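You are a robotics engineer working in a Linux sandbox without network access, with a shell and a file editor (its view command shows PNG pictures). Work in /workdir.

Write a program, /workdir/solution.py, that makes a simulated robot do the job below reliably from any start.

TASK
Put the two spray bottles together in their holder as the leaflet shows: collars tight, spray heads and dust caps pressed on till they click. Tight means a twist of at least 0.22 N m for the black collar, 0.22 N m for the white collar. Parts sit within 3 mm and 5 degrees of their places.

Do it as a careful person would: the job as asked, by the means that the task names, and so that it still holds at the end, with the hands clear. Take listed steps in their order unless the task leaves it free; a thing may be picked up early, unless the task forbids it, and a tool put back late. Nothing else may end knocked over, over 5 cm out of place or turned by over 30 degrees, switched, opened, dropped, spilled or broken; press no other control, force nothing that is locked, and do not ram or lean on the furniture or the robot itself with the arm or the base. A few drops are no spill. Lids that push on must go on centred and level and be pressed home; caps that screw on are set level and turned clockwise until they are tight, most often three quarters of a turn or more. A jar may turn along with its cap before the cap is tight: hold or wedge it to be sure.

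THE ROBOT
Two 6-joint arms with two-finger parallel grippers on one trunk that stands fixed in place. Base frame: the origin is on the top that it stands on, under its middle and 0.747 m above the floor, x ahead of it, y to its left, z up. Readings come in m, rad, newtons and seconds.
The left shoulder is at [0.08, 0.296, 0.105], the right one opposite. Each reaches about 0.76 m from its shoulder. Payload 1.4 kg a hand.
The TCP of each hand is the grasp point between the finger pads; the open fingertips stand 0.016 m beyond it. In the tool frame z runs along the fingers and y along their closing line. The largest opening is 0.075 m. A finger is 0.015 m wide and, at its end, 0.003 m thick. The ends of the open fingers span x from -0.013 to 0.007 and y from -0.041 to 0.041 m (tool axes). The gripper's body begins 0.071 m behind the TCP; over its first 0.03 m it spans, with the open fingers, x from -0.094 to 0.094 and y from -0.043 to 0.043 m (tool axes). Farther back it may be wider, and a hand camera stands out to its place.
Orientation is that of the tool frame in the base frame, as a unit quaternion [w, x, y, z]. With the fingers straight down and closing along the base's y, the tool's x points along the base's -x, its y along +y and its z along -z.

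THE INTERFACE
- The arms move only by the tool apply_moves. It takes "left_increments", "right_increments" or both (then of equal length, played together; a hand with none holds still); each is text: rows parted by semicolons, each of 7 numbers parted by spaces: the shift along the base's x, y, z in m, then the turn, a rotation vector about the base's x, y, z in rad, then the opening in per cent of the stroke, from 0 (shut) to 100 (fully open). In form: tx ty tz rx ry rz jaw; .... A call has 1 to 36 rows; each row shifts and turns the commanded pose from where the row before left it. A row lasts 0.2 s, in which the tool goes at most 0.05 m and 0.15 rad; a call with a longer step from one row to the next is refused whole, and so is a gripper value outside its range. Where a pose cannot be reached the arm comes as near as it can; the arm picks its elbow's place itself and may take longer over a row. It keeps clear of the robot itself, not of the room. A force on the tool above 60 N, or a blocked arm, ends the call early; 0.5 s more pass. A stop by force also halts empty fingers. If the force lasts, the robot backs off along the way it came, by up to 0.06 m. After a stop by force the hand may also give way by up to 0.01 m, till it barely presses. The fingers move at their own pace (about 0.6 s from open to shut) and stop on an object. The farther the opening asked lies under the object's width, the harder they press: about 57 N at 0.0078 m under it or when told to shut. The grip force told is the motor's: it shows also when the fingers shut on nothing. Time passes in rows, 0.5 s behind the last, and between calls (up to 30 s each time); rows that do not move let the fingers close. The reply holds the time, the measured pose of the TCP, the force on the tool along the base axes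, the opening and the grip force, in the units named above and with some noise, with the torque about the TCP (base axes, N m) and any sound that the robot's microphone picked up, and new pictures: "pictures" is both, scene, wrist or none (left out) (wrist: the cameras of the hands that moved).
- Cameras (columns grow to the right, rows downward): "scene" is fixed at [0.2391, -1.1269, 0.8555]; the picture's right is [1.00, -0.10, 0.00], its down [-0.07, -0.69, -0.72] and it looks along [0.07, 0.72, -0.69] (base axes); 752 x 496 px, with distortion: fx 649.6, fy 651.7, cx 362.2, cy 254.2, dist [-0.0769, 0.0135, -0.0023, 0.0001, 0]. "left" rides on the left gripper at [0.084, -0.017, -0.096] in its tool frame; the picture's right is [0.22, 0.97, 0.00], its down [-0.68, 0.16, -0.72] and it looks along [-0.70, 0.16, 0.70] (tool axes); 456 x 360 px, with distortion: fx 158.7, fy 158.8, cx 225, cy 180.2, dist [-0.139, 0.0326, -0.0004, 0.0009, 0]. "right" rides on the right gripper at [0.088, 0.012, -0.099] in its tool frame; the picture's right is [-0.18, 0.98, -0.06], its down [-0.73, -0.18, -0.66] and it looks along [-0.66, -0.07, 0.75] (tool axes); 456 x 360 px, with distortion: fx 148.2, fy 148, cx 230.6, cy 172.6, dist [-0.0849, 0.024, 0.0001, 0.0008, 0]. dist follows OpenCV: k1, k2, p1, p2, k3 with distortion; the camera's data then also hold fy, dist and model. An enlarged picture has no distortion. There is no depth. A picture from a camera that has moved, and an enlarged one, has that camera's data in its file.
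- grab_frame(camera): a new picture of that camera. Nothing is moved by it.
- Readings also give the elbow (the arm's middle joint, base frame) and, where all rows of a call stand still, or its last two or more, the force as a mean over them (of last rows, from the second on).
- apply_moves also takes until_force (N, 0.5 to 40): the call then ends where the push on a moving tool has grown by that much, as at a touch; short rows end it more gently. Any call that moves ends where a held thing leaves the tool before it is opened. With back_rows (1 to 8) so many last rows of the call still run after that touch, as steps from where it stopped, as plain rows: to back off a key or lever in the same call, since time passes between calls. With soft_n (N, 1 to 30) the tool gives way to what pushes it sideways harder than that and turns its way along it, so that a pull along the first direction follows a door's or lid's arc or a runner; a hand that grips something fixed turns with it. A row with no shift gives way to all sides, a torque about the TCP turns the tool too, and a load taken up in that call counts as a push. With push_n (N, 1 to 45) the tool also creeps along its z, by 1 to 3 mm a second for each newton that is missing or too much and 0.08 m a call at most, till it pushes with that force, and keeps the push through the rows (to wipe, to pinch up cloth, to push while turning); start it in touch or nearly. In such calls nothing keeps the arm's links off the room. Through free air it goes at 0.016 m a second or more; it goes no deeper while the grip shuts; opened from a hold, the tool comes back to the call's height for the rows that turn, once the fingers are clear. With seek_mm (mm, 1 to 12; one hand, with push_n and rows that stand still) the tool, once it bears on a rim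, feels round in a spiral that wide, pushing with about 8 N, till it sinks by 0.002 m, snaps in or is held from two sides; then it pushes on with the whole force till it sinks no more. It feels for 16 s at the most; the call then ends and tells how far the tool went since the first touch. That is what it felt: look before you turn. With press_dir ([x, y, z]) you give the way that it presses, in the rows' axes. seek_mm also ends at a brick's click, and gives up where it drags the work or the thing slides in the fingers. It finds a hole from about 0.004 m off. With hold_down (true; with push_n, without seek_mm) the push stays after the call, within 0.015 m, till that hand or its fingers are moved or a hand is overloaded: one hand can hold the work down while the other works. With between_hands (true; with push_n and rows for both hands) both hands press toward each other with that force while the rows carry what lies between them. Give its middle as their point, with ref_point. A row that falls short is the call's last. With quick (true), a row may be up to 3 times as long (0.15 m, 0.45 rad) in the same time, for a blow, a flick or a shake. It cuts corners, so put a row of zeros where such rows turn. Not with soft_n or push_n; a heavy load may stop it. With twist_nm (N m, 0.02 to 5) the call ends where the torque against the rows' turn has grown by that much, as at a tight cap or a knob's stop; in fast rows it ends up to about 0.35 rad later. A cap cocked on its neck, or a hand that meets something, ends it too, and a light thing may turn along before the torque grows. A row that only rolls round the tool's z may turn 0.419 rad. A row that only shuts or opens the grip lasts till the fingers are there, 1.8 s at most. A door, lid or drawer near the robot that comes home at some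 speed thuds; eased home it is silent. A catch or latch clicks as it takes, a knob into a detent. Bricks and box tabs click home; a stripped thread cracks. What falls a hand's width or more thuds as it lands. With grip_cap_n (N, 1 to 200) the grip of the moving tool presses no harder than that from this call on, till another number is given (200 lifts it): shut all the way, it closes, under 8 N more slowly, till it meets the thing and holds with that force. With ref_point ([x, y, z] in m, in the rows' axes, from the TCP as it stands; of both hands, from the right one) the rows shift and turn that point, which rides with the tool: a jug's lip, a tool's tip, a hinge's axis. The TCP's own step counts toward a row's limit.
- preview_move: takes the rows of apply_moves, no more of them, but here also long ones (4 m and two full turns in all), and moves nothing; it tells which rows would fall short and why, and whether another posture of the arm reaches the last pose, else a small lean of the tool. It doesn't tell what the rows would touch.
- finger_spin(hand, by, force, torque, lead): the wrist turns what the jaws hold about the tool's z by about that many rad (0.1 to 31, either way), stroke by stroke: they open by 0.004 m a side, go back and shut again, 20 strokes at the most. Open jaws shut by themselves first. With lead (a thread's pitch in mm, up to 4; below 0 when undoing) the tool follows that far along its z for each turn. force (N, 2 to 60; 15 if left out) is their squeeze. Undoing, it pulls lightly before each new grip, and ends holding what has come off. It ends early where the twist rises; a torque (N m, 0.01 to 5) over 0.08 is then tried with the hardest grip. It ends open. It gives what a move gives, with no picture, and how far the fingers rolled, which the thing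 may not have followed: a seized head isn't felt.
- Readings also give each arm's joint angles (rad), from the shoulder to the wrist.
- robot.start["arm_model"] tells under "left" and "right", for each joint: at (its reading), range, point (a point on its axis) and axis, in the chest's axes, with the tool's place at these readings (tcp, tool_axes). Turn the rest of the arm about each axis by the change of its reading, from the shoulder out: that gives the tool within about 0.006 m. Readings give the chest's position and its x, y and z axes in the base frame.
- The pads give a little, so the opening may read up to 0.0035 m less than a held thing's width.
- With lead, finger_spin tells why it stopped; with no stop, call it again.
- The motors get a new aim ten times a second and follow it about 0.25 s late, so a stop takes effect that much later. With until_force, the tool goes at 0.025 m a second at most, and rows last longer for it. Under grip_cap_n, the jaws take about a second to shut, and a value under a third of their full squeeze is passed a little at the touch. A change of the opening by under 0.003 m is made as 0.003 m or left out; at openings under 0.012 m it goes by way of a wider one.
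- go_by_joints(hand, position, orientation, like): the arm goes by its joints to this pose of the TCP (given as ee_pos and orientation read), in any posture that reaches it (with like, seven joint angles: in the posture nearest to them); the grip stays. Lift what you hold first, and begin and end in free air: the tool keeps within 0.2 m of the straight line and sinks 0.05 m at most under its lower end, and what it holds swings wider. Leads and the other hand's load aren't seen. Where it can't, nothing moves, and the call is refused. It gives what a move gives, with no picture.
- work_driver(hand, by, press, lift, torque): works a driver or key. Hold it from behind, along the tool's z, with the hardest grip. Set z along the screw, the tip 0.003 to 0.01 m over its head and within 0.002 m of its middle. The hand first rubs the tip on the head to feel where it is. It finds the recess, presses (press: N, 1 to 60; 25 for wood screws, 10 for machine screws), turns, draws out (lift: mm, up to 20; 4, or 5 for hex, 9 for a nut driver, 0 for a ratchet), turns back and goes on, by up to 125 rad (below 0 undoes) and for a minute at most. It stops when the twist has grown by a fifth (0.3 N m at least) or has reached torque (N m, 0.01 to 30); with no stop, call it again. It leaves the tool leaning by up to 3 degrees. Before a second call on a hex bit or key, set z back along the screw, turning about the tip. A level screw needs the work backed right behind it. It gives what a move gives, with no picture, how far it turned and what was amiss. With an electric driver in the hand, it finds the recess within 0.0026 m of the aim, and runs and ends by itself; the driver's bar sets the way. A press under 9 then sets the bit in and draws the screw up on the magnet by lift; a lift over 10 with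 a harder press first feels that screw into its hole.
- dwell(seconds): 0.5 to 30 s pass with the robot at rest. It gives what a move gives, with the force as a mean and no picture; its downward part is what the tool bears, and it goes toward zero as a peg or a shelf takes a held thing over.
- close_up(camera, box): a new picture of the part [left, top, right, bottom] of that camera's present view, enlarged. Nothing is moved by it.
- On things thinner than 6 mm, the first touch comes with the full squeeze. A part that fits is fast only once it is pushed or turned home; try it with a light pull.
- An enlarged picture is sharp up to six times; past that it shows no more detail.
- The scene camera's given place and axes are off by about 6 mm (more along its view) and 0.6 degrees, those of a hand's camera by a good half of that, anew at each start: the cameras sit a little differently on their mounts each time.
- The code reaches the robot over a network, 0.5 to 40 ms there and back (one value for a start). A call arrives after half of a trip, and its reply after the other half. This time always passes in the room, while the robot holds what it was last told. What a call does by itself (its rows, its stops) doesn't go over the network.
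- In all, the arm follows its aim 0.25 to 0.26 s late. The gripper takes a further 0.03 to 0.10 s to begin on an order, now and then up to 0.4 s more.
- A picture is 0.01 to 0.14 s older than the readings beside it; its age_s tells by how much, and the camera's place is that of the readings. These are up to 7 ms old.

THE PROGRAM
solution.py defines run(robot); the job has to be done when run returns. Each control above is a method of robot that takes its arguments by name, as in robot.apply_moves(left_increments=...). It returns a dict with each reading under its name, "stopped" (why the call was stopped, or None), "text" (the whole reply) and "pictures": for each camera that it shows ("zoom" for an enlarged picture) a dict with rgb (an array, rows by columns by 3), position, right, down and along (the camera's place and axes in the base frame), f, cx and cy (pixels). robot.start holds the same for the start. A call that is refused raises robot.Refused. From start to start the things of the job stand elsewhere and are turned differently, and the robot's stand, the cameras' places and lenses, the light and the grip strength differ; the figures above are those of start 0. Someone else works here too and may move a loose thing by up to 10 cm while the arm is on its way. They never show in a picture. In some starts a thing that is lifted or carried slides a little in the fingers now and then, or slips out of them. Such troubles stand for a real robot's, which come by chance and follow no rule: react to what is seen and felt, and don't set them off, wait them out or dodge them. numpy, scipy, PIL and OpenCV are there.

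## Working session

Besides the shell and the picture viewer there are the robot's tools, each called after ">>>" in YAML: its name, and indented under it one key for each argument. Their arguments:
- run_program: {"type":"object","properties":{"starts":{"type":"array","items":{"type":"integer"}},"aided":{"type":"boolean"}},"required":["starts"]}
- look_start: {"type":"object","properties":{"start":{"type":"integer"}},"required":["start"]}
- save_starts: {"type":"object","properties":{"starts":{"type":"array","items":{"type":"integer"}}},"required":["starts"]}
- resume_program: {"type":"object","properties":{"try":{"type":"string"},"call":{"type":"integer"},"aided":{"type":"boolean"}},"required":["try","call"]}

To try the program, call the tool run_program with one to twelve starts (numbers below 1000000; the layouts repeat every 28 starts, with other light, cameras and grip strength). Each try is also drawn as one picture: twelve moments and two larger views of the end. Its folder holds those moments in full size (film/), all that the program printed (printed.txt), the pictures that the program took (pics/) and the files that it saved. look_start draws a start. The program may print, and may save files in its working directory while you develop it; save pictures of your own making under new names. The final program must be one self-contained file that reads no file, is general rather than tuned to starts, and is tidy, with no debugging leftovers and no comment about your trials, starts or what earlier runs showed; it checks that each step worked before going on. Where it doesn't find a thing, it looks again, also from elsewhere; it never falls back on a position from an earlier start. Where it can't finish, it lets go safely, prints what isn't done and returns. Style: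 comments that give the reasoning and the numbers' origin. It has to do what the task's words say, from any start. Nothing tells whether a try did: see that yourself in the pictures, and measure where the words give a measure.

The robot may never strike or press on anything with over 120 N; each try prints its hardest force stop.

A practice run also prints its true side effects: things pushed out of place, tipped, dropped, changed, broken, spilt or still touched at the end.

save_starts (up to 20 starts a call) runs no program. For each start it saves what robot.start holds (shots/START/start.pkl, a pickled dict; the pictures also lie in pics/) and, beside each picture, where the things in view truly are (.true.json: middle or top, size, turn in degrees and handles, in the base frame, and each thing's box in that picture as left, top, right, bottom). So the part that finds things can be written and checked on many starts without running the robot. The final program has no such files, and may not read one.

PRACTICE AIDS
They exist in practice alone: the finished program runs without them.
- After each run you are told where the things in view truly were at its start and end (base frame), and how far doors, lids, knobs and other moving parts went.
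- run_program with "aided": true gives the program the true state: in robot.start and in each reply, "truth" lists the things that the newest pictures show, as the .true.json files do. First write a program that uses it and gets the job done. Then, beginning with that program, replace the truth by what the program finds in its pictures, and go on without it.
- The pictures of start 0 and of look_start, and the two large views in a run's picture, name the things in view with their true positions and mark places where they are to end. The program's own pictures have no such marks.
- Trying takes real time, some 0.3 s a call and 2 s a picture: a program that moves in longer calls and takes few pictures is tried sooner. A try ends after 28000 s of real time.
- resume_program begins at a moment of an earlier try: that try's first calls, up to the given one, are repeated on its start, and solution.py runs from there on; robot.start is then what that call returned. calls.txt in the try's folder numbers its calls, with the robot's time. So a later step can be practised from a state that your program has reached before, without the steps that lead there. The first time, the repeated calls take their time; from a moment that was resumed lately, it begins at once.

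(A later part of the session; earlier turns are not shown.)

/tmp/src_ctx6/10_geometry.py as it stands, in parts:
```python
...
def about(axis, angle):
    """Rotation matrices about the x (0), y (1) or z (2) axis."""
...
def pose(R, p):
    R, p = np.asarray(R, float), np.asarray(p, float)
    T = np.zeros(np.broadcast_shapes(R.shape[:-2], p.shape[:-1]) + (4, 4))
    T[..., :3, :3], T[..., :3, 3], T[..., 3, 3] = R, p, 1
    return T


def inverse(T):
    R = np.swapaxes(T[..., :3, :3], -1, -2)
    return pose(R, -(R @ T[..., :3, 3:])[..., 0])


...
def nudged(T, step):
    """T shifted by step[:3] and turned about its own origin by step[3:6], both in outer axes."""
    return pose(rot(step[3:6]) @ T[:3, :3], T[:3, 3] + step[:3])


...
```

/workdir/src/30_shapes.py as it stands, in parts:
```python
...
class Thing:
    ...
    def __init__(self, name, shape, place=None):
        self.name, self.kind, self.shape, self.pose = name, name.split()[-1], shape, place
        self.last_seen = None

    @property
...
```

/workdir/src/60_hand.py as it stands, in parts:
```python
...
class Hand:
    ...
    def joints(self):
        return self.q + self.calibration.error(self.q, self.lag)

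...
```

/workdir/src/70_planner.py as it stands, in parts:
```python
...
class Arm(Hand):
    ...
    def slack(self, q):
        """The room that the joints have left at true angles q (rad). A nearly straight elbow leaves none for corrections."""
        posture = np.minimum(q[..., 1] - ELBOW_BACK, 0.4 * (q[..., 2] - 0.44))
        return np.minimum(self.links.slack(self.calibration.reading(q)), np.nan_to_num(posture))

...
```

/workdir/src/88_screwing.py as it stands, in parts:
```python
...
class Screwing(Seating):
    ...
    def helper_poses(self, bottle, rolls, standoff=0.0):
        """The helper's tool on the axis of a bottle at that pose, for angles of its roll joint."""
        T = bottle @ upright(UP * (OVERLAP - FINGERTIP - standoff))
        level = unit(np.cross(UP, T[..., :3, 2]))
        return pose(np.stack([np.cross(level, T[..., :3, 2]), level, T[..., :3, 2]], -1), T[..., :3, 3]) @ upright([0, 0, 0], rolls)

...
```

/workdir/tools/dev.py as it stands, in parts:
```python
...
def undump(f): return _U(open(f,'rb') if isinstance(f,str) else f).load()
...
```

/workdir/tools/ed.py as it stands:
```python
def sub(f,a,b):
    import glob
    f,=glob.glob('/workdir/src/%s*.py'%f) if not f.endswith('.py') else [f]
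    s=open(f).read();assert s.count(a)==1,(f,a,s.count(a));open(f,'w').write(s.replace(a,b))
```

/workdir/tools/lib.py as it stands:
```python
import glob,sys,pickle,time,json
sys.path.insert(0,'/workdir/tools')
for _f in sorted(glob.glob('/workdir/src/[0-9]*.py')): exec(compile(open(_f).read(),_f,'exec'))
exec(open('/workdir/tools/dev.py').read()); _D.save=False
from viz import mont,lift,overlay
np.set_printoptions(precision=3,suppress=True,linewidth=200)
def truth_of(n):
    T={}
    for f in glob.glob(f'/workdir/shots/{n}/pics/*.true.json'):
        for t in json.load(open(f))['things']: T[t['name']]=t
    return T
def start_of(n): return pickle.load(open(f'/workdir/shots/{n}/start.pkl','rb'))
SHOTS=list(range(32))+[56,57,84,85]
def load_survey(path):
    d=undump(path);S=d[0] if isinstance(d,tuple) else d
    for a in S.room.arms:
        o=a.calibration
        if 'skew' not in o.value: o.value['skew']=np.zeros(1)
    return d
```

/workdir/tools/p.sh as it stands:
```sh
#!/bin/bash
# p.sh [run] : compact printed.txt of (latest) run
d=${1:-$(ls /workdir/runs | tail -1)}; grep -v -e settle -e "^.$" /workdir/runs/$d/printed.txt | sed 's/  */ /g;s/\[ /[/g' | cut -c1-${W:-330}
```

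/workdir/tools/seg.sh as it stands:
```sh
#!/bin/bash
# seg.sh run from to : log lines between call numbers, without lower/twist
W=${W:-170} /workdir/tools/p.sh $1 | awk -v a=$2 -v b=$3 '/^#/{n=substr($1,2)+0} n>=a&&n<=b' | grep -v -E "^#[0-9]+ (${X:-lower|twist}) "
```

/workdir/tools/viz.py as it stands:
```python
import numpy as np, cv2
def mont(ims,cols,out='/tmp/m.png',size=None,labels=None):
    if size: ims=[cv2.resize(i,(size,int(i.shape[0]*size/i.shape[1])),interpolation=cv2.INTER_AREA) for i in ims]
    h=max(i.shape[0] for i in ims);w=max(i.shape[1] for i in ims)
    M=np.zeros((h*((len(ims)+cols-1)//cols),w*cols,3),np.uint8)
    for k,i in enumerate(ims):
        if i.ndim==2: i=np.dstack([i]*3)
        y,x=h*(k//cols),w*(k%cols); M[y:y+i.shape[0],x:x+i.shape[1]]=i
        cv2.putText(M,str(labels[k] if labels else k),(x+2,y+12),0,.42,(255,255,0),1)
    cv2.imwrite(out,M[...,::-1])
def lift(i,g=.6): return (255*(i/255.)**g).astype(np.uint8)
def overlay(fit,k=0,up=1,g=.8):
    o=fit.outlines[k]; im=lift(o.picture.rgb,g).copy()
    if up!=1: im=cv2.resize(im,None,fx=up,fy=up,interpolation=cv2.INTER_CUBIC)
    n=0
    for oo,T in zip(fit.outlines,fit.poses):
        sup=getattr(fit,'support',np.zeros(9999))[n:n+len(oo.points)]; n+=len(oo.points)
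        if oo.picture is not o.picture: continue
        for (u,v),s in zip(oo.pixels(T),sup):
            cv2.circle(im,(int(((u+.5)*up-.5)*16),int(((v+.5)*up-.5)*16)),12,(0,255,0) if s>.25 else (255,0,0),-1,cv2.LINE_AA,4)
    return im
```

```bash
cd /workdir && python - <<'E'
exec(open('/workdir/tools/ed.py').read())
sub('30','        self.last_seen = None\n','        self.last_seen, self.vanished = None, False    # vanished: its place was in plain view, and empty\n')
E
ls runs | tail -9; python tools/sum.py 037 | sed -E 's/s{8,}/s8+/g' | cut -c1-900; grep -n -B12 "out of reach" runs/037_start175/printed.txt | grep -v "lower\|stops so far" | cut -c1-200 | head -70
```

```text
036_start0
037_start172
037_start174
037_start175
037_start177
037_start179
037_start180
037_start181
037_start185
037_start172 sss B0_108(r5). B1_143(r5). P0_180(r25). P1_242(r25). C0_299(r15).c[T0.41] B0_428.. C1_468(r10).c[T0.35] B1_632. H0_658 <no grasp takes black head to its place> H0_663(r15) <fingers have not got black head> H0_680s <no grasp takes black head to its place> H0_697(r15)!sn. H1_736(r15).6!sn9 K0_781(r65)..!sn24 K1_862(r105>)(r55)............ <clear cap does not go in> K1_1143....!sn15 <Both spray bottles are together.> <real 1933 cpu 216 MB 341> 

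037_start174 sssss B0_125(l5). B1_166(l5). P0_210(l25). P1_273(l20). C0_339Ds(l25).c[T0.36] B0_484. C1_509(l5).c[T0.44] B1_652. H0_677(l40).n.n.n.n.n.n.n.n.n.n.c <black head has not clicked> H0_1056!th <black head has not clicked> H0_1085 <black head has not stayed on> H0_1111s8+Dssss(l0>)(l70)m.n.n.n.n.n.n.n.n.n.n.n.n <black head does not go in> H0_1650Ds(l90).c <black head has not clicked> H0_1763 <black head has not stayed on> H1_1787(l10) <CAPPED> <real 2576 cpu 286 MB 343> 

037_start175 sss B0_107(l20). B1_144(l0). P0_186(l20). P1_250(l25). C0_302(l5).c <a pose is out of reach> B0_355. C0_377(l5)c[T0.36] B0_486. C1_512(l10).c <a pose is out of reach> B1_605. C1_628(l10)c <a pose is out of reach> B1_692. C1_718(l5)c[T0.39] B1_779. H0_807 <no grasp takes black head to its place> H0_815(l5)!sn. H1_855(r45).6.000n.n.n.n.n.n.n.n.n.n.n.n <white head does not go in> H1_1252.n.n.n.n.n.!sn6.000 K0_1419(l-85).!sn6 K1_1482(l-50)..!sn6 <Both spray bottles are together.> <real 2444 cpu 276 MB 341> 

037_start177 ss B0_93(r0).. B1_140(r0). P0_174(r35). P1_233(r35). C0_292(r5).c[T0.40] B0_445. C1_468(r0).c[T0.43] B1_645. H0_670 <no grasp takes black head to its place> H0_676(r5).!sn18 H1_720(r5).!sn15 K0_764(r60)m.m!sn39 K1_839(r-80) <clear cap is not seen where it should be> K1_859..!sn36 <Both spray bottles are together.> <real 1498 cpu 168 MB 341> 

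037_start179 ss B0_87(r5). B1_123(r5). P0_164(r30). P1_219(r35). C0_277(r10).c[T0.35] B0_417. C1_442(r20).c[T0.37] B1_603. H0_628(r10).!sn12 H1_669(r10).!sn12 K0_717(r75)......!sn15 K1_828(r100>)(r55).!sn21 <Both spray bottles are together.> <real 1491 cpu 135 MB 341> 

037_start180 ss B0_82(r5). B1_120(r0). P0_155(r20). P1_214(r25). C0_271 <fingers cannot get at black collar> C0_280 <fingers cannot get at black collar> C0_289 <fingers cannot get at black collar> C0_299D <arm was stopped (a row fell short)> C0_312D <arm was stopped on its way (a row fell short)> C0_322Ds(r0).c[T0.33] B0_469. <a pose is out of reach> B0_495 C1_496(r0).c[T0.37] B1_638. H0_663(r-20).c!sn51 H1_755(r10).!sn39 K0_805(r-45) <fingers have not got grey cap> K0_830(r-45)..!sn15 K1_901(r70)...!sn21 <Both spray bottles are together.> <real 1551 cpu 161 MB 341> 

037_start181 s8+ B0_330(r5). B1_369(r5). P0_410(r30). P1_476(r25). C0_543(r20).c[T0.35] B0_706. C1_734(r5).c[T0.36] B1_888. <a pose is out of reach> B1_915 H0_916(r10).!sn27 H1_967(r10).!sn33 K0_1014(r55)...m!sn30 K1_1110(r60).!sn36 <Both spray bottles are together.> <real 1818 cpu 263 MB 341> 

037_start185  <MOVED leaflet 49 50 [ 3. 10.]>sss B0_114(r5). B1_155(r5). P0_197(r25). P1_255(r35) <MOVED pump rack 268 269 [ 9. -1.]> <fingers have not got white pump> P1_280(r35). C0_340(r10).c[T0.36] B0_481. C1_505(r30).c[T0.46] B1_651. H0_678(r15).!sn30 H1_723(r25).!sn36 K0_775(r55).!sn36 K1_846s(r70)......!sn36 <Both spray bottles are together.> <real 1470 cpu 150 MB 340> 

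193-#337 held black collar [f69 s0.56 sh0.81 su0.2] [ 0.07 -0.   -0.09  0.17 -1.07 -0.02] w 27.800
194-#337 LEFT black collar 0.402 [ 0.02 -0.07  0.48] [0. 0. 0.] False
195-#337 thread 13
196-#342 see amber bottle [f70 s0.15 sh0.60 su0.4] [-0.82  1.94  0.86 -0.43] [f71 s0.41 sh0.53 su0.3] [-0.6   1.29  0.64 -0.25] [297.85 313.77   8.77]
197-#342 caught True
198-#343 held black collar [f72 s0.54 sh0.82 su0.3] [ 0.08 -0.02 -0.09 -0.88  6.68  0.07] w 27.500
199-#343 present [0.73 0.78] [ 0.28 -0.01  0.15  1.35  1.55  0.21]
200-#345 held amber bottle [f73 s0.46 sh0.88 su0.2] [-0.03  0.01  0.08 -0.27  2.32  0.03] w 27.300
201-#347 presented [f74 s0.72 sh1.00 su0.3] [ 10.26  -3.94 -14.18 -17.32   2.99  20.19]
202-#349 presented [f75 s0.68 sh1.00 su0.1] [ 1.2  -0.52  1.12 -0.14  0.    0.62]
203:black collar: a pose is out of reach
--
354-#587 twist -1.040 -0.002 0.012 [ 1.2 -1.4 -2.5] 27.300
355-#588 twist -0.780 0.023 0.005 [ 0.6 -2.2 -1.6] 27.300
356-#589 twist -0.520 0.061 0.007 [ 0.8  0.1 -1.1] 27.300
357-#590 twist -0.260 0.064 0.033 [-0.7  0.8 -0.4] 27.300
358-#591 twist 0.000 0.020 -0.008 [ 0.2  1.6 -1.9] 27.300
359-#592 twist 0.260 0.033 0.044 [-0.5  1.3 -1.2] 27.300
360-#593 twist 0.520 0.052 0.034 [-1.7  1.4 -0.9] 27.300
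361-#594 twist 0.780 0.037 0.050 [ 0.6  2.7 -0.4] 27.300
362-#595 twist 1.040 0.015 -0.010 [-0.4  2.4 -0.5] 27.300
363-#596 twist 1.300 0.038 0.044 [ 0.1  1.  -1. ] 27.300
364-#598 held blue bottle [f120 s0.51 sh0.89 su0.7] [  0.19  -0.08  -0.31  -0.52 -13.71   0.07] w 27.300
365-#600 presented [f121 s0.67 sh1.00 su0.5] [ 0.08  1.5  -1.8  13.65  1.24 -4.1 ]
366:white collar: a pose is out of reach
--
400-#669 twist -1.040 0.003 0.035 [ 0.   0.5 -2.6] 27.300
401-#670 twist -0.780 0.038 0.023 [-0.3 -1.9 -1.3] 27.300
402-#671 twist -0.520 0.025 0.035 [ 0.4  0.  -1.6] 27.300
403-#672 twist -0.260 0.002 0.036 [-0.5  1.7 -1.9] 27.300
404-#673 twist 0.000 -0.010 0.012 [-0.6  1.5 -1.6] 27.300
405-#674 twist 0.260 0.022 -0.003 [-2.4  1.3 -1.4] 27.300
406-#675 twist 0.520 0.002 0.013 [-1.6  2.3 -1.1] 27.300
407-#676 twist 0.780 0.023 0.040 [-1.5  3.7 -1.8] 27.300
408-#677 twist 1.040 0.004 0.018 [-1.4  2.5 -1.9] 27.300
409-#678 twist 1.300 -0.003 -0.015 [-1.3  1.7 -0.6] 27.300
410-#680 held blue bottle [f136 s0.44 sh0.88 su0.7] [ -0.01  -0.08   0.08  -5.38 -14.95   0.88] w 27.300
411-#682 presented [f137 s0.69 sh1.00 su0.4] [ 0.34  1.55 -0.97 11.34  0.66  6.39]
412:white collar: a pose is out of reach
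```

```bash
cd /workdir && cat src/20_kinematics.py src/50_calibration.py
```

```text
# ---------------------------------------------------------------------------------------------
# The arm's links. The lengths are the distances between the joint axes of robot.start["arm_model"].
# ---------------------------------------------------------------------------------------------

SHOULDER = np.array([0.02, 0.0, 0.105])
UPPER_ARM = 0.264
FOREARM = np.array([0.245, 0.0, 0.06])
WRIST_DROP = 0.074
WRIST_TO_TCP = np.array([0.044, 0.0, 0.1663])
FINGERS_DOWN = np.diag([-1.0, 1.0, -1.0])
MASSES = [(1, 1.5, [0, 0, 0.13]), (2, 1.0, [0.12, 0, 0.055]), (3, 0.47, [0.005, 0, -0.06]),    # link, kg, centre
          (4, 0.4, [0, 0, -0.035]), (5, 0.6, [-0.033, 0, -0.08])]
REAL_JOINTS = [0, 1, 3, 4, 5, 6]    # the third of the seven readings is a joint that this arm lacks


class Links:
    """Kinematics of one arm. Angles count as on the right arm; three of the left arm's are mirrored."""

    def __init__(self, model):
        self.foot = np.array([model["point"][0][0], model["point"][0][1], 0.0])
        mirrored = model["axis"][0][2] < 0
        self.sign = np.array([-1, 1, 1, 1, -1, -1]) if mirrored else np.ones(6)
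        self.zero = np.array([0, 0, 0, 0, math.pi if mirrored else 0, 0])
        ends = self.from_readings(np.array(model["range"]).T)
        self.low, self.high = ends.min(0), ends.max(0)

    def from_readings(self, angles):
        return np.asarray(angles)[..., REAL_JOINTS] * self.sign + self.zero

    def frames(self, q):
        """Poses of the turret, upper arm, forearm, wrist link, roll motor and tool."""
        q = np.asarray(q, float)
        R1 = about(2, q[..., 0])
        R2 = R1 @ about(1, q[..., 1])
        R3 = R2 @ about(1, q[..., 2] - math.pi / 2)
        R4 = R3 @ about(1, q[..., 3] - math.pi / 2)
        R5 = R4 @ about(0, math.pi / 2 - q[..., 4])
        R6 = R5 @ about(2, -q[..., 5]) @ FINGERS_DOWN
        shoulder = self.foot + R1 @ SHOULDER
        elbow = shoulder + R2[..., 2] * UPPER_ARM
        knuckle = elbow + R3 @ FOREARM
        wrist = knuckle - R4[..., 2] * WRIST_DROP
        return [pose(R1, self.foot), pose(R2, shoulder), pose(R3, elbow), pose(R4, knuckle),
                pose(R5, wrist), pose(R6, wrist + R6 @ WRIST_TO_TCP)]

    def tool(self, q):
        return self.frames(q)[-1]

    def joints(self, T):
        """The elbow-up joint angles for tool poses; NaN where the arm is too short."""
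        R = T[..., :3, :3]
        wrist = T[..., :3, 3] - R @ WRIST_TO_TCP - self.foot
        q1 = np.arctan2(wrist[..., 1], wrist[..., 0])
        M = about(2, -q1) @ R @ FINGERS_DOWN
        pitch = np.arctan2(M[..., 0, 2], M[..., 2, 2])
        q5 = math.pi / 2 + np.arcsin(np.clip(M[..., 1, 2], -1, 1))
        q6 = np.arctan2(-M[..., 1, 0], M[..., 1, 1])
        out = norm(wrist[..., :2]) + WRIST_DROP * np.sin(pitch) - SHOULDER[0]
        up = wrist[..., 2] + WRIST_DROP * np.cos(pitch) - SHOULDER[2]
        span, fore = np.hypot(out, up), norm(FOREARM)
        with np.errstate(invalid="ignore"):
            bend = np.arccos((span ** 2 - UPPER_ARM ** 2 - fore ** 2) / (2 * UPPER_ARM * fore))
        q2 = np.arctan2(out, up) - np.arctan2(fore * np.sin(bend), UPPER_ARM + fore * np.cos(bend))
        q3 = bend + math.atan2(FOREARM[2], FOREARM[0])
        return np.stack([q1, q2, q3, pitch + math.pi - q2 - q3, q5, q6], -1)

    def gravity(self, q):
        """The torque of the links' weight about each joint (N m), from rough masses for such an arm."""
        F = self.frames(q)
        torque = np.zeros(np.shape(q))
        for joint in range(1, 5):
            axis = -F[4][..., :3, 0] if joint == 4 else F[joint][..., :3, 1]
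            for link, mass, centre in MASSES[joint - 1:]:
                lever = carry(F[link], centre) - F[joint][..., :3, 3]
                torque[..., joint] += 9.81 * mass * (lever[..., 0] * axis[..., 1] - lever[..., 1] * axis[..., 0])
        return torque

    def slack(self, q):
        """How far the joint nearest to an end is from it (rad); negative where out of reach."""
        return np.nan_to_num(np.minimum(q - self.low, self.high - q), nan=-9.0).min(-1)


# ---------------------------------------------------------------------------------------------
# Calibration. The readings are some degrees off, far more than the parts' play allows, so the arm
# is measured against the holder, which is screwed down. "Table frame": the base frame, made level
# with the table top and with z = 0 on it.
# ---------------------------------------------------------------------------------------------

class Calibration:
    # name: (expected value, spread), after the errors that the robot's description names.
    PRIORS = {
        "offset": ([0] * 6, [0.015, 0.015, 0.02, 0.06, 0.06, 0.06]),             # joint zeros, rad
        "flex": ([0, 0.0007, 0.0013, 0.004, 0.007, 0], [1e-6, 4e-4, 8e-4, 2e-3, 3e-3, 1e-6]),    # rad per N m
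        "play": ([0.002, 0.0018], [0.0007, 0.0007]),                             # turret, wrist; rad
        "skew": ([0], [0.001]),                                                  # the arm beside its turret's axis
        "stand": ([0, 0, 0.002, 0, -0.015], [0.012, 0.012, 0.007, 0.01, 0.01]),  # shift and lean of the foot
        "mount": ([0] * 6, [0.005] * 3 + [0.006] * 3),                           # hand camera
        "holder": ([0] * 3, [0.05, 0.05, 0.2]),                                  # x, y, turn
        "scale": ([1], [0.04]),
    }

    def __init__(self, links, told_mount, first_holder=np.eye(4), **priors):
        self.links, self.told_mount, self.first_holder = links, told_mount, first_holder
        self.mean, self.spread = (np.concatenate(c) for c in zip(*{**self.PRIORS, **priors}.values()))
        self.hand_views, self.finger_views = [], []
        self.adopt(np.zeros(len(self.mean)))

    def adopt(self, x):
        self.x = x
        cuts = np.cumsum([len(mean) for mean, _ in self.PRIORS.values()])
        self.value = value = dict(zip(self.PRIORS, np.split(self.mean + self.spread * x, cuts)))
        self.stand = pose(rot([*value["stand"][3:], 0]), self.links.foot + value["stand"][:3]) @ upright(-self.links.foot)
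        self.mount = nudged(self.told_mount, value["mount"])
        self.holder = nudged(self.first_holder, np.insert(value["holder"], 2, [0, 0, 0]))
        self.scale = value["scale"][0]

    def error(self, q, lag):
        """True joint angles less the read ones. lag (-1 to 1): where the turret sits in its play."""
        torque = self.links.gravity(q)
        error = self.value["offset"] + self.value["flex"] * torque
        error[..., 0] += self.value["play"][0] * lag
        error[..., 3:5] += self.value["play"][1] * np.tanh(torque[..., 3:5] / 0.05)
        return error

    def tool(self, q, lag=0.0):
        """The true tool pose in the table frame for read joint angles."""
        return self.stand @ shifted(self.links.tool(q + self.error(q, lag)), self.skew(q))

    def skew(self, q):
        return self.value["skew"] * heading(q[..., 0] + math.pi / 2)

    def joints(self, T):
        """The true joint angles for tool poses in the table frame."""
        T = inverse(self.stand) @ T
        return self.links.joints(shifted(T, -self.skew(self.links.joints(T))))

    def reading(self, true_joints):
        """What the joints read when they truly stand at these angles."""
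        return true_joints - self.error(true_joints - self.error(true_joints, 0.0), 0.0)

    @staticmethod
    def weight(fit, shift, turn):
        """Whitening matrix of a six-parameter fit, with a floor for what the model leaves out."""
        spread = np.linalg.inv(fit.information + np.eye(6)) + np.diag([shift ** 2] * 3 + [turn ** 2] * 3)
        return np.linalg.cholesky(np.linalg.inv(spread)).T

    def misfits(self):
        """Whitened errors, a row for each view. The holder was fitted at scale 1."""
        rows = [weight @ between(seen, inverse(self.mount)) for seen, weight in self.finger_views]
        if self.hand_views:
            q, lag, seen, weight = (np.array(c) for c in zip(*self.hand_views))
            expected = inverse(self.tool(q, lag) @ self.mount) @ self.holder
            expected[:, :3, 3] /= self.scale
            rows += list((weight @ between(seen, expected)[..., None])[..., 0])
        return np.array(rows)

    def solve(self):
        def residuals(x):
            self.adopt(x)
            return np.concatenate([self.misfits().ravel(), x])

        self.adopt(least_squares(residuals, self.x, loss="soft_l1", f_scale=2.0, max_nfev=40).x)
```

```bash
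cd /workdir && cat > /tmp/a.py <<'E'
exec(open('/workdir/tools/lib.py').read())
for ck in ('bottle0_355','bottle1_605','bottle1_692'):
    job=undump('runs/037_start175/ck_%s.pkl'%ck)
    h=job.helper; P=job.held_pose
    print(ck,P[:3,3],P[:3,2], len(h.calibration.hand_views), h.calibration.value['offset'])
    print(h.links.low,h.links.high)
    for d in ([0]*6,[.0115,-.0045,-.013,-.017,.003,.02]):
        S=nudged(P,np.array(d))
        for roll in (-1.3,-.65,0,.65,1.3):
            q=h.calibration.joints(job.helper_poses(S,roll)); print(roll,q,'%.3f'%h.slack(q))
E
python /tmp/a.py
```

```text
bottle0_355 [ 0.279 -0.006  0.138] [0.232 0.971 0.056] 0 [0. 0. 0. 0. 0. 0.]
[-2.583 -1.536  0.035 -1.536  0.035 -2.059] [3.019 2.059 3.054 1.536 3.107 2.059]
-1.3 [ 0.812  0.097  2.921 -1.508  1.048 -1.255] 0.019
-0.65 [ 0.745 -0.041  2.865 -1.316  0.981 -0.6  ] 0.195
0 [ 0.648 -0.028  2.794 -1.263  0.884  0.058] 0.265
0.65 [ 0.567  0.09   2.738 -1.331  0.804  0.716] 0.197
1.3 [ 0.528  0.255  2.712 -1.472  0.765  1.37 ] 0.056
-1.3 [ 0.745  0.186  2.905 -1.564  0.96  -1.26 ] -0.036
-0.65 [ 0.684  0.047  2.849 -1.371  0.899 -0.607] 0.157
0 [ 0.596  0.057  2.772 -1.307  0.812  0.049] 0.221
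0.65 [ 0.523  0.17   2.707 -1.36   0.739  0.704] 0.168
1.3 [ 0.488  0.328  2.673 -1.486  0.703  1.357] 0.042
bottle1_605 [0.229 0.031 0.179] [-0.031  0.987  0.155] 0 [0. 0. 0. 0. 0. 0.]
[-2.583 -1.536  0.035 -1.536  0.035 -2.059] [3.019 2.059 3.054 1.536 3.107 2.059]
-1.3 [ 0.913  0.019  2.86  -1.509  0.894 -1.158] 0.019
-0.65 [ 0.848 -0.081  2.796 -1.357  0.831 -0.491] 0.172
0 [ 0.765 -0.041  2.716 -1.334  0.749  0.185] 0.194
0.65 [ 0.702  0.086  2.65  -1.413  0.688  0.858] 0.116
1.3 [ 0.678  0.242  2.618 -1.543  0.665  1.517] -0.014
-1.3 [ 0.848  0.103  2.852 -1.578  0.808 -1.15 ] -0.050
-0.65 [ 0.789  0.     2.789 -1.423  0.75  -0.484] 0.105
0 [ 0.714  0.037  2.702 -1.391  0.677  0.19 ] 0.137
0.65 [ 0.658  0.161  2.628 -1.458  0.623  0.862] 0.071
1.3 [ 0.637  0.312  2.588 -1.577  0.603  1.521] -0.048
bottle1_692 [0.193 0.062 0.162] [-0.093  0.989  0.115] 0 [0. 0. 0. 0. 0. 0.]
[-2.583 -1.536  0.035 -1.536  0.035 -2.059] [3.019 2.059 3.054 1.536 3.107 2.059]
-1.3 [ 1.078  0.09   2.833 -1.492  0.991 -1.208] 0.036
-0.65 [ 1.015 -0.017  2.776 -1.334  0.928 -0.547] 0.194
0 [ 0.928  0.007  2.701 -1.294  0.842  0.12 ] 0.234
0.65 [ 0.858  0.121  2.64  -1.358  0.773  0.785] 0.170
1.3 [ 0.828  0.271  2.61  -1.484  0.743  1.443] 0.045
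-1.3 [ 1.013  0.163  2.831 -1.551  0.905 -1.206] -0.023
-0.65 [ 0.954  0.052  2.773 -1.389  0.847 -0.546] 0.139
0 [ 0.875  0.074  2.693 -1.341  0.768  0.119] 0.187
0.65 [ 0.811  0.188  2.623 -1.396  0.706  0.784] 0.133
1.3 [ 0.784  0.335  2.586 -1.511  0.678  1.44 ] 0.018
```

```bash
cd /workdir && grep -n "vanished" src/*.py | cut -c1-120 && cat > /tmp/a.py <<'E'
exec(open('/workdir/tools/lib.py').read())
import types
for run,ck in (('037_start175','bottle0_355'),('037_start180','bottle0_469')):
  job=undump('runs/%s/ck_%s.pkl'%(run,ck))
  h=job.helper
  base=job.meeting_cost
  def spare_of(places):
    return np.min([h.slack(h.calibration.joints(job.helper_poses(places,r,0))) for r in (-1.3,0,1.3)],0)
  for w in (0,1,3):
    towards = math.copysign(math.pi / 2, job.worker.links.foot[1])
    best, spread = np.array([[0.27, 0, 0.31, towards, math.pi / 2, 0]]), np.array([0.14, 0.15, 0.19, 0.5, 0.4, math.pi])
    for shrink in (1, 0.3, 0.2, 0.1):
        tried = np.vstack([best, job.random.choice(best, 10000) + shrink * job.random.uniform(-spread, spread, (10000, 6))])
        places = pose(about(2, tried[:, 3]) @ about(1, tried[:, 4]) @ about(2, tried[:, 5]), tried[:, :3])
        cost = base(places)+w*np.maximum(0.29-spare_of(places),0)
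        order = np.argsort(cost)[:30]; best = tried[order]
    P=places[order[:1]]
    print(w,cost[order[0]],best[0],spare_of(P),job.worker.slack(job.worker.calibration.joints(P@inverse(job.grip))))
E
python /tmp/a.py; X="lower|twist" tools/seg.sh 037_start180 271 330 | grep -v "stops so far" | cut -c1-260
```

```text
src/30_shapes.py:270:        self.last_seen, self.vanished = None, False    # vanished: its place was in plain view, and
src/85_handling.py:27:        part.vanished = all(fit and fit.score < 0.12 and fit.share > 0.5 for fit in fits)
src/85_handling.py:124:            if not self.measure(part, reach) and (part.vanished or distance and wary):
0 0.7510453666612505 [ 0.287 -0.032  0.171  1.438  1.528 -1.036] [0.173] [0.16]
1 0.8580157590932191 [ 0.297 -0.032  0.221  1.415  1.444 -1.409] [0.264] [0.179]
3 0.9151695711318693 [ 0.224  0.05   0.249  1.699  1.407 -0.921] [0.312] [0.203]
0 1.2128626945763448 [ 0.287 -0.036  0.348 -1.822  1.813  2.908] [0.284] [0.186]
1 1.221288730068521 [ 0.338 -0.008  0.388 -1.61   1.753 -2.021] [0.333] [0.202]
3 1.1972905881762865 [ 0.316 -0.045  0.354 -1.743  1.778 -0.866] [0.356] [0.206]
#271 see white pump [f60 s0.73 sh0.57 su0.2] [-0.27 0.37 0.47 -1.32] [280.81 -279.43 96.97]
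CHECKPOINT collar0_271 271 real 312
#273 see black collar [f61 s0.49 sh1.00 su0.3] [-0.52 -0.27 0.61 -0.14] [f62 s0.39 sh1.00 su2.9] [-0.58 -0.46 -5.72 2.71] [113.83 -230.2 -0.1 ]
#273 lead 0.106
black collar: the fingers cannot get at the black collar
#273 TROUBLE TRUE [0.124, -0.229, 0.008] z[-0.002, 0.017] yaw 15 tilt 0
#275 see amber bottle [f63 s0.53 sh0.53 su0.6] [0.78 0.4 1.13 -1.79] [229.99 -242.27 8.91]
#276 see black pump [f64 s0.58 sh0.62 su0.2] [-0.24 -0.68 -0.49 -0.75] [229.74 -242.96 96.28]
#277 see blue bottle [f65 s0.46 sh0.41 su0.3] [1.56 -0.23 -0.67 0.69] [282.75 -279.59 7.11]
#278 see white pump [f66 s0.78 sh0.16 su0.4] [-1.19 0.78 0.83 -0.3 ] [281.56 -278.81 95.8 ]
#280 see white pump [f67 s0.74 sh0.63 su0.7] [-0.83 -0.25 1.4 -1.41] [281.92 -279.85 96.37]
CHECKPOINT collar0_280 280 real 322
#282 see black collar [f68 s0.58 sh1.00 su0.0] [-0.2 0.74 -0.03 -0.62] [f69 s0.37 sh1.00 su1.6] [0.66 0.1 -3.1 1.88] [113.64 -229.45 -0.13]
#282 lead 0.210
black collar: the fingers cannot get at the black collar
#282 TROUBLE TRUE [0.124, -0.229, 0.008] z[-0.002, 0.017] yaw 15 tilt 0
#284 see amber bottle [f70 s0.55 sh0.54 su0.2] [0.45 0.79 0.48 -0.56] [229.65 -241.88 8.26]
#285 see black pump [f71 s0.71 sh0.70 su0.1] [-0.21 -0.81 -0.25 -1.59] [229.45 -242.69 95.86]
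#286 see blue bottle [f72 s0.61 sh0.19 su1.0] [-1.31 0.58 1.98 -1.09] [279.88 -278.78 9.76]
#288 see blue bottle [f73 s0.53 sh0.57 su0.5] [-0.01 -0.55 0.99 0.13] [281.18 -279.91 8.77]
#289 see white pump [f74 s0.74 sh0.64 su0.3] [-0.09 0.03 -0.55 -2.04] [281.09 -279.88 96.07]
CHECKPOINT collar0_289 289 real 335
#291 see black collar [f75 s0.53 sh1.00 su0.3] [0.33 -0.46 -0.62 0.03] [f76 s0.30 sh1.00 su2.9] [0.44 -0.37 -5.73 2.21] [113.97 -229.91 -0.75]
#291 lead 0.204
black collar: the fingers cannot get at the black collar
#291 TROUBLE TRUE [0.124, -0.229, 0.008] z[-0.002, 0.017] yaw 15 tilt 0
#294 see amber bottle [f77 s0.45 sh0.58 su0.4] [0.67 -0.45 0.7 -0.95] [229.87 -243.12 8.49]
#295 see black pump [f78 s0.69 sh0.54 su0.3] [-0.04 -0.79 -0.66 -1.12] [229.83 -243.91 95.68]
#296 see blue bottle None
#298 see blue bottle [f79 s0.64 sh0.45 su0.7] [0.02 -1.05 1.32 0.13] [281.21 -280.42 9.11]
#299 see white pump [f80 s0.76 sh0.35 su0.4] [0.19 0.46 -0.89 -0.79] [281.4 -279.96 96.07]
CHECKPOINT collar0_299 299 real 348
#301 see black collar [f81 s0.50 sh1.00 su0.4] [-0.1 0.11 0.74 -0.1 ] [f82 s0.35 sh1.00 su2.6] [-0.06 0.05 -5.12 2.34] [113.87 -229.81 -0.01]
#301 lead 0.155
#301 draw 1 [[0.77 -0.53 -0.36 0.12]
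 [-0.64 -0.7 -0.33 -0.26]
 [-0.08 0.48 -0.87 0.03]
 [0. 0. 0. 1. ]] [0.12 -0.18 0.03]
#309 >> apply_moves right hand out of reach, approached as far as the arm can: row 1 (row 1: the arm would meet the robot's body; short by 0.005 m and 0.0 rad)
#309 renew
black collar: the arm was stopped (a row fell short)
#310 TROUBLE TRUE [0.124, -0.229, 0.008] z[-0.002, 0.017] yaw 15 tilt 0
#311 >> apply_moves right hand out of reach, approached as far as the arm can: row 6 (row 6: the arm would meet the robot's body; short by 0.003 m and 0.07 rad)
#311 renew
CHECKPOINT collar0_312 312 real 362
#314 see black collar [f83 s0.51 sh1.00 su0.3] [0.16 -0.19 -0.53 0.13] [f84 s0.40 sh1.00 su2.9] [0.16 -0.23 -5.81 2.93] [114.03 -229.99 -0.55]
#314 lead 0.114
#314 draw 1 [[-0.03 -0.88 -0.48 0.12]
 [-0.97 0.14 -0.19 -0.27]
 [0.24 0.46 -0.86 0.02]
 [0. 0. 0. 1. ]] [0.13 -0.18 0.02]
#315 >> apply_moves right hand out of reach, approached as far as the arm can: row 4 (row 4: the arm would meet the robot's body; short by 0.007 m and 0.07 rad)
#315 renew
black collar: the arm was stopped on its way (a row fell short)
#316 TROUBLE TRUE [0.124, -0.229, 0.008] z[-0.002, 0.017] yaw 15 tilt 0
#318 see amber bottle [f85 s0.44 sh0.32 su0.3] [0.81 0.14 -0.69 -0.13] [230.02 -242.53 7.1 ]
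#319 see black pump [f86 s0.69 sh0.33 su0.1] [-0.22 -0.64 -0.17 0.44] [229.8 -243.16 94.78]
#321 see blue bottle [f87 s0.57 sh0.59 su0.6] [0.25 -0.86 1.27 0.01] [281.43 -280.22 9.05]
#322 see white pump [f88 s0.73 sh0.61 su0.4] [-0.01 0.17 -0.75 -0.86] [281.42 -280.05 96.16]
CHECKPOINT collar0_322 322 real 375
#324 see black collar [f89 s0.47 sh1.00 su0.0] [-0.17 0.15 0.07 -0.36] [f90 s0.33 sh1.00 su2.6] [-0.04 0.1 -5.11 1.83] [113.87 -229.84 -0.48]
#324 lead 0.145
#324 draw 1 [[0.24 -0.86 -0.46 0.12]
 [-0.96 -0.15 -0.21 -0.26]
 [0.11 0.49 -0.86 0.02]
 [0. 0. 0. 1. ]] [0.13 -0.18 0.02]
```

```bash
cd /workdir && cat src/10_geometry.py | sed -n 1,109p; grep -n "def draw_out" src/85_handling.py; grep -n "cheapest" src/*.py
```

```text
import math
import re
from collections import Counter, namedtuple
from contextlib import suppress

import numpy as np
import cv2
from scipy import ndimage
from scipy.optimize import least_squares
from scipy.spatial import ConvexHull
from scipy.spatial.distance import cdist
from scipy.spatial.transform import Rotation

MM = 0.001
DEG = math.pi / 180
UP = np.array([0.0, 0.0, 1.0])


# ---------------------------------------------------------------------------------------------
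# Geometry. A pose is a 4 x 4 matrix; most helpers also take stacks of them.
# ---------------------------------------------------------------------------------------------

def norm(v):
    return np.linalg.norm(v, axis=-1)


def unit(v):
    v = np.asarray(v, float)
    return v / np.maximum(norm(v), 1e-12)[..., None]


def rot(vector):
    return Rotation.from_rotvec(vector).as_matrix()


def rotvec(matrix):
    return Rotation.from_matrix(matrix).as_rotvec()


def about(axis, angle):
    """Rotation matrices about the x (0), y (1) or z (2) axis."""
    angle = np.asarray(angle, float)
    R = np.zeros(angle.shape + (3, 3))
    i, j = (axis + 1) % 3, (axis + 2) % 3
    R[..., axis, axis] = 1
    R[..., i, i] = R[..., j, j] = np.cos(angle)
    R[..., j, i] = np.sin(angle)
    R[..., i, j] = -R[..., j, i]
    return R


def pose(R, p):
    R, p = np.asarray(R, float), np.asarray(p, float)
    T = np.zeros(np.broadcast_shapes(R.shape[:-2], p.shape[:-1]) + (4, 4))
    T[..., :3, :3], T[..., :3, 3], T[..., 3, 3] = R, p, 1
    return T


def inverse(T):
    R = np.swapaxes(T[..., :3, :3], -1, -2)
    return pose(R, -(R @ T[..., :3, 3:])[..., 0])


def carry(T, points):
    """Points given in the frame T, expressed in the frame that T is given in."""
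    points = np.asarray(points, float)
    if points.ndim == 1:
        return T[..., :3, :3] @ points + T[..., :3, 3]
    return points @ np.swapaxes(T[..., :3, :3], -1, -2) + T[..., None, :3, 3]


def shifted(T, by):
    return pose(T[..., :3, :3], T[..., :3, 3] + by)


def nudged(T, step):
    """T shifted by step[:3] and turned about its own origin by step[3:6], both in outer axes."""
    return pose(rot(step[3:6]) @ T[:3, :3], T[:3, 3] + step[:3])


def between(A, B):
    """The step for which nudged(A, step) is B."""
    turn = rotvec(B[..., :3, :3] @ np.swapaxes(A[..., :3, :3], -1, -2))
    return np.concatenate([B[..., :3, 3] - A[..., :3, 3], turn], -1)


def swing(a, b):
    """The shortest rotation vector that takes direction a to direction b."""
    normal = np.cross(a, b)
    return unit(normal) * math.atan2(norm(normal), np.dot(a, b))


def angle_between(a, b):
    return math.atan2(norm(np.cross(a, b)), np.dot(a, b))


def heading(angle):
    angle = np.asarray(angle, float)
    return np.stack([np.cos(angle), np.sin(angle), np.zeros_like(angle)], -1)


def wrap(angle):
    return (angle + math.pi) % (2 * math.pi) - math.pi


def upright(p, yaw=0.0):
    return pose(about(2, yaw), p)


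177:    def draw_out(self, part):
```

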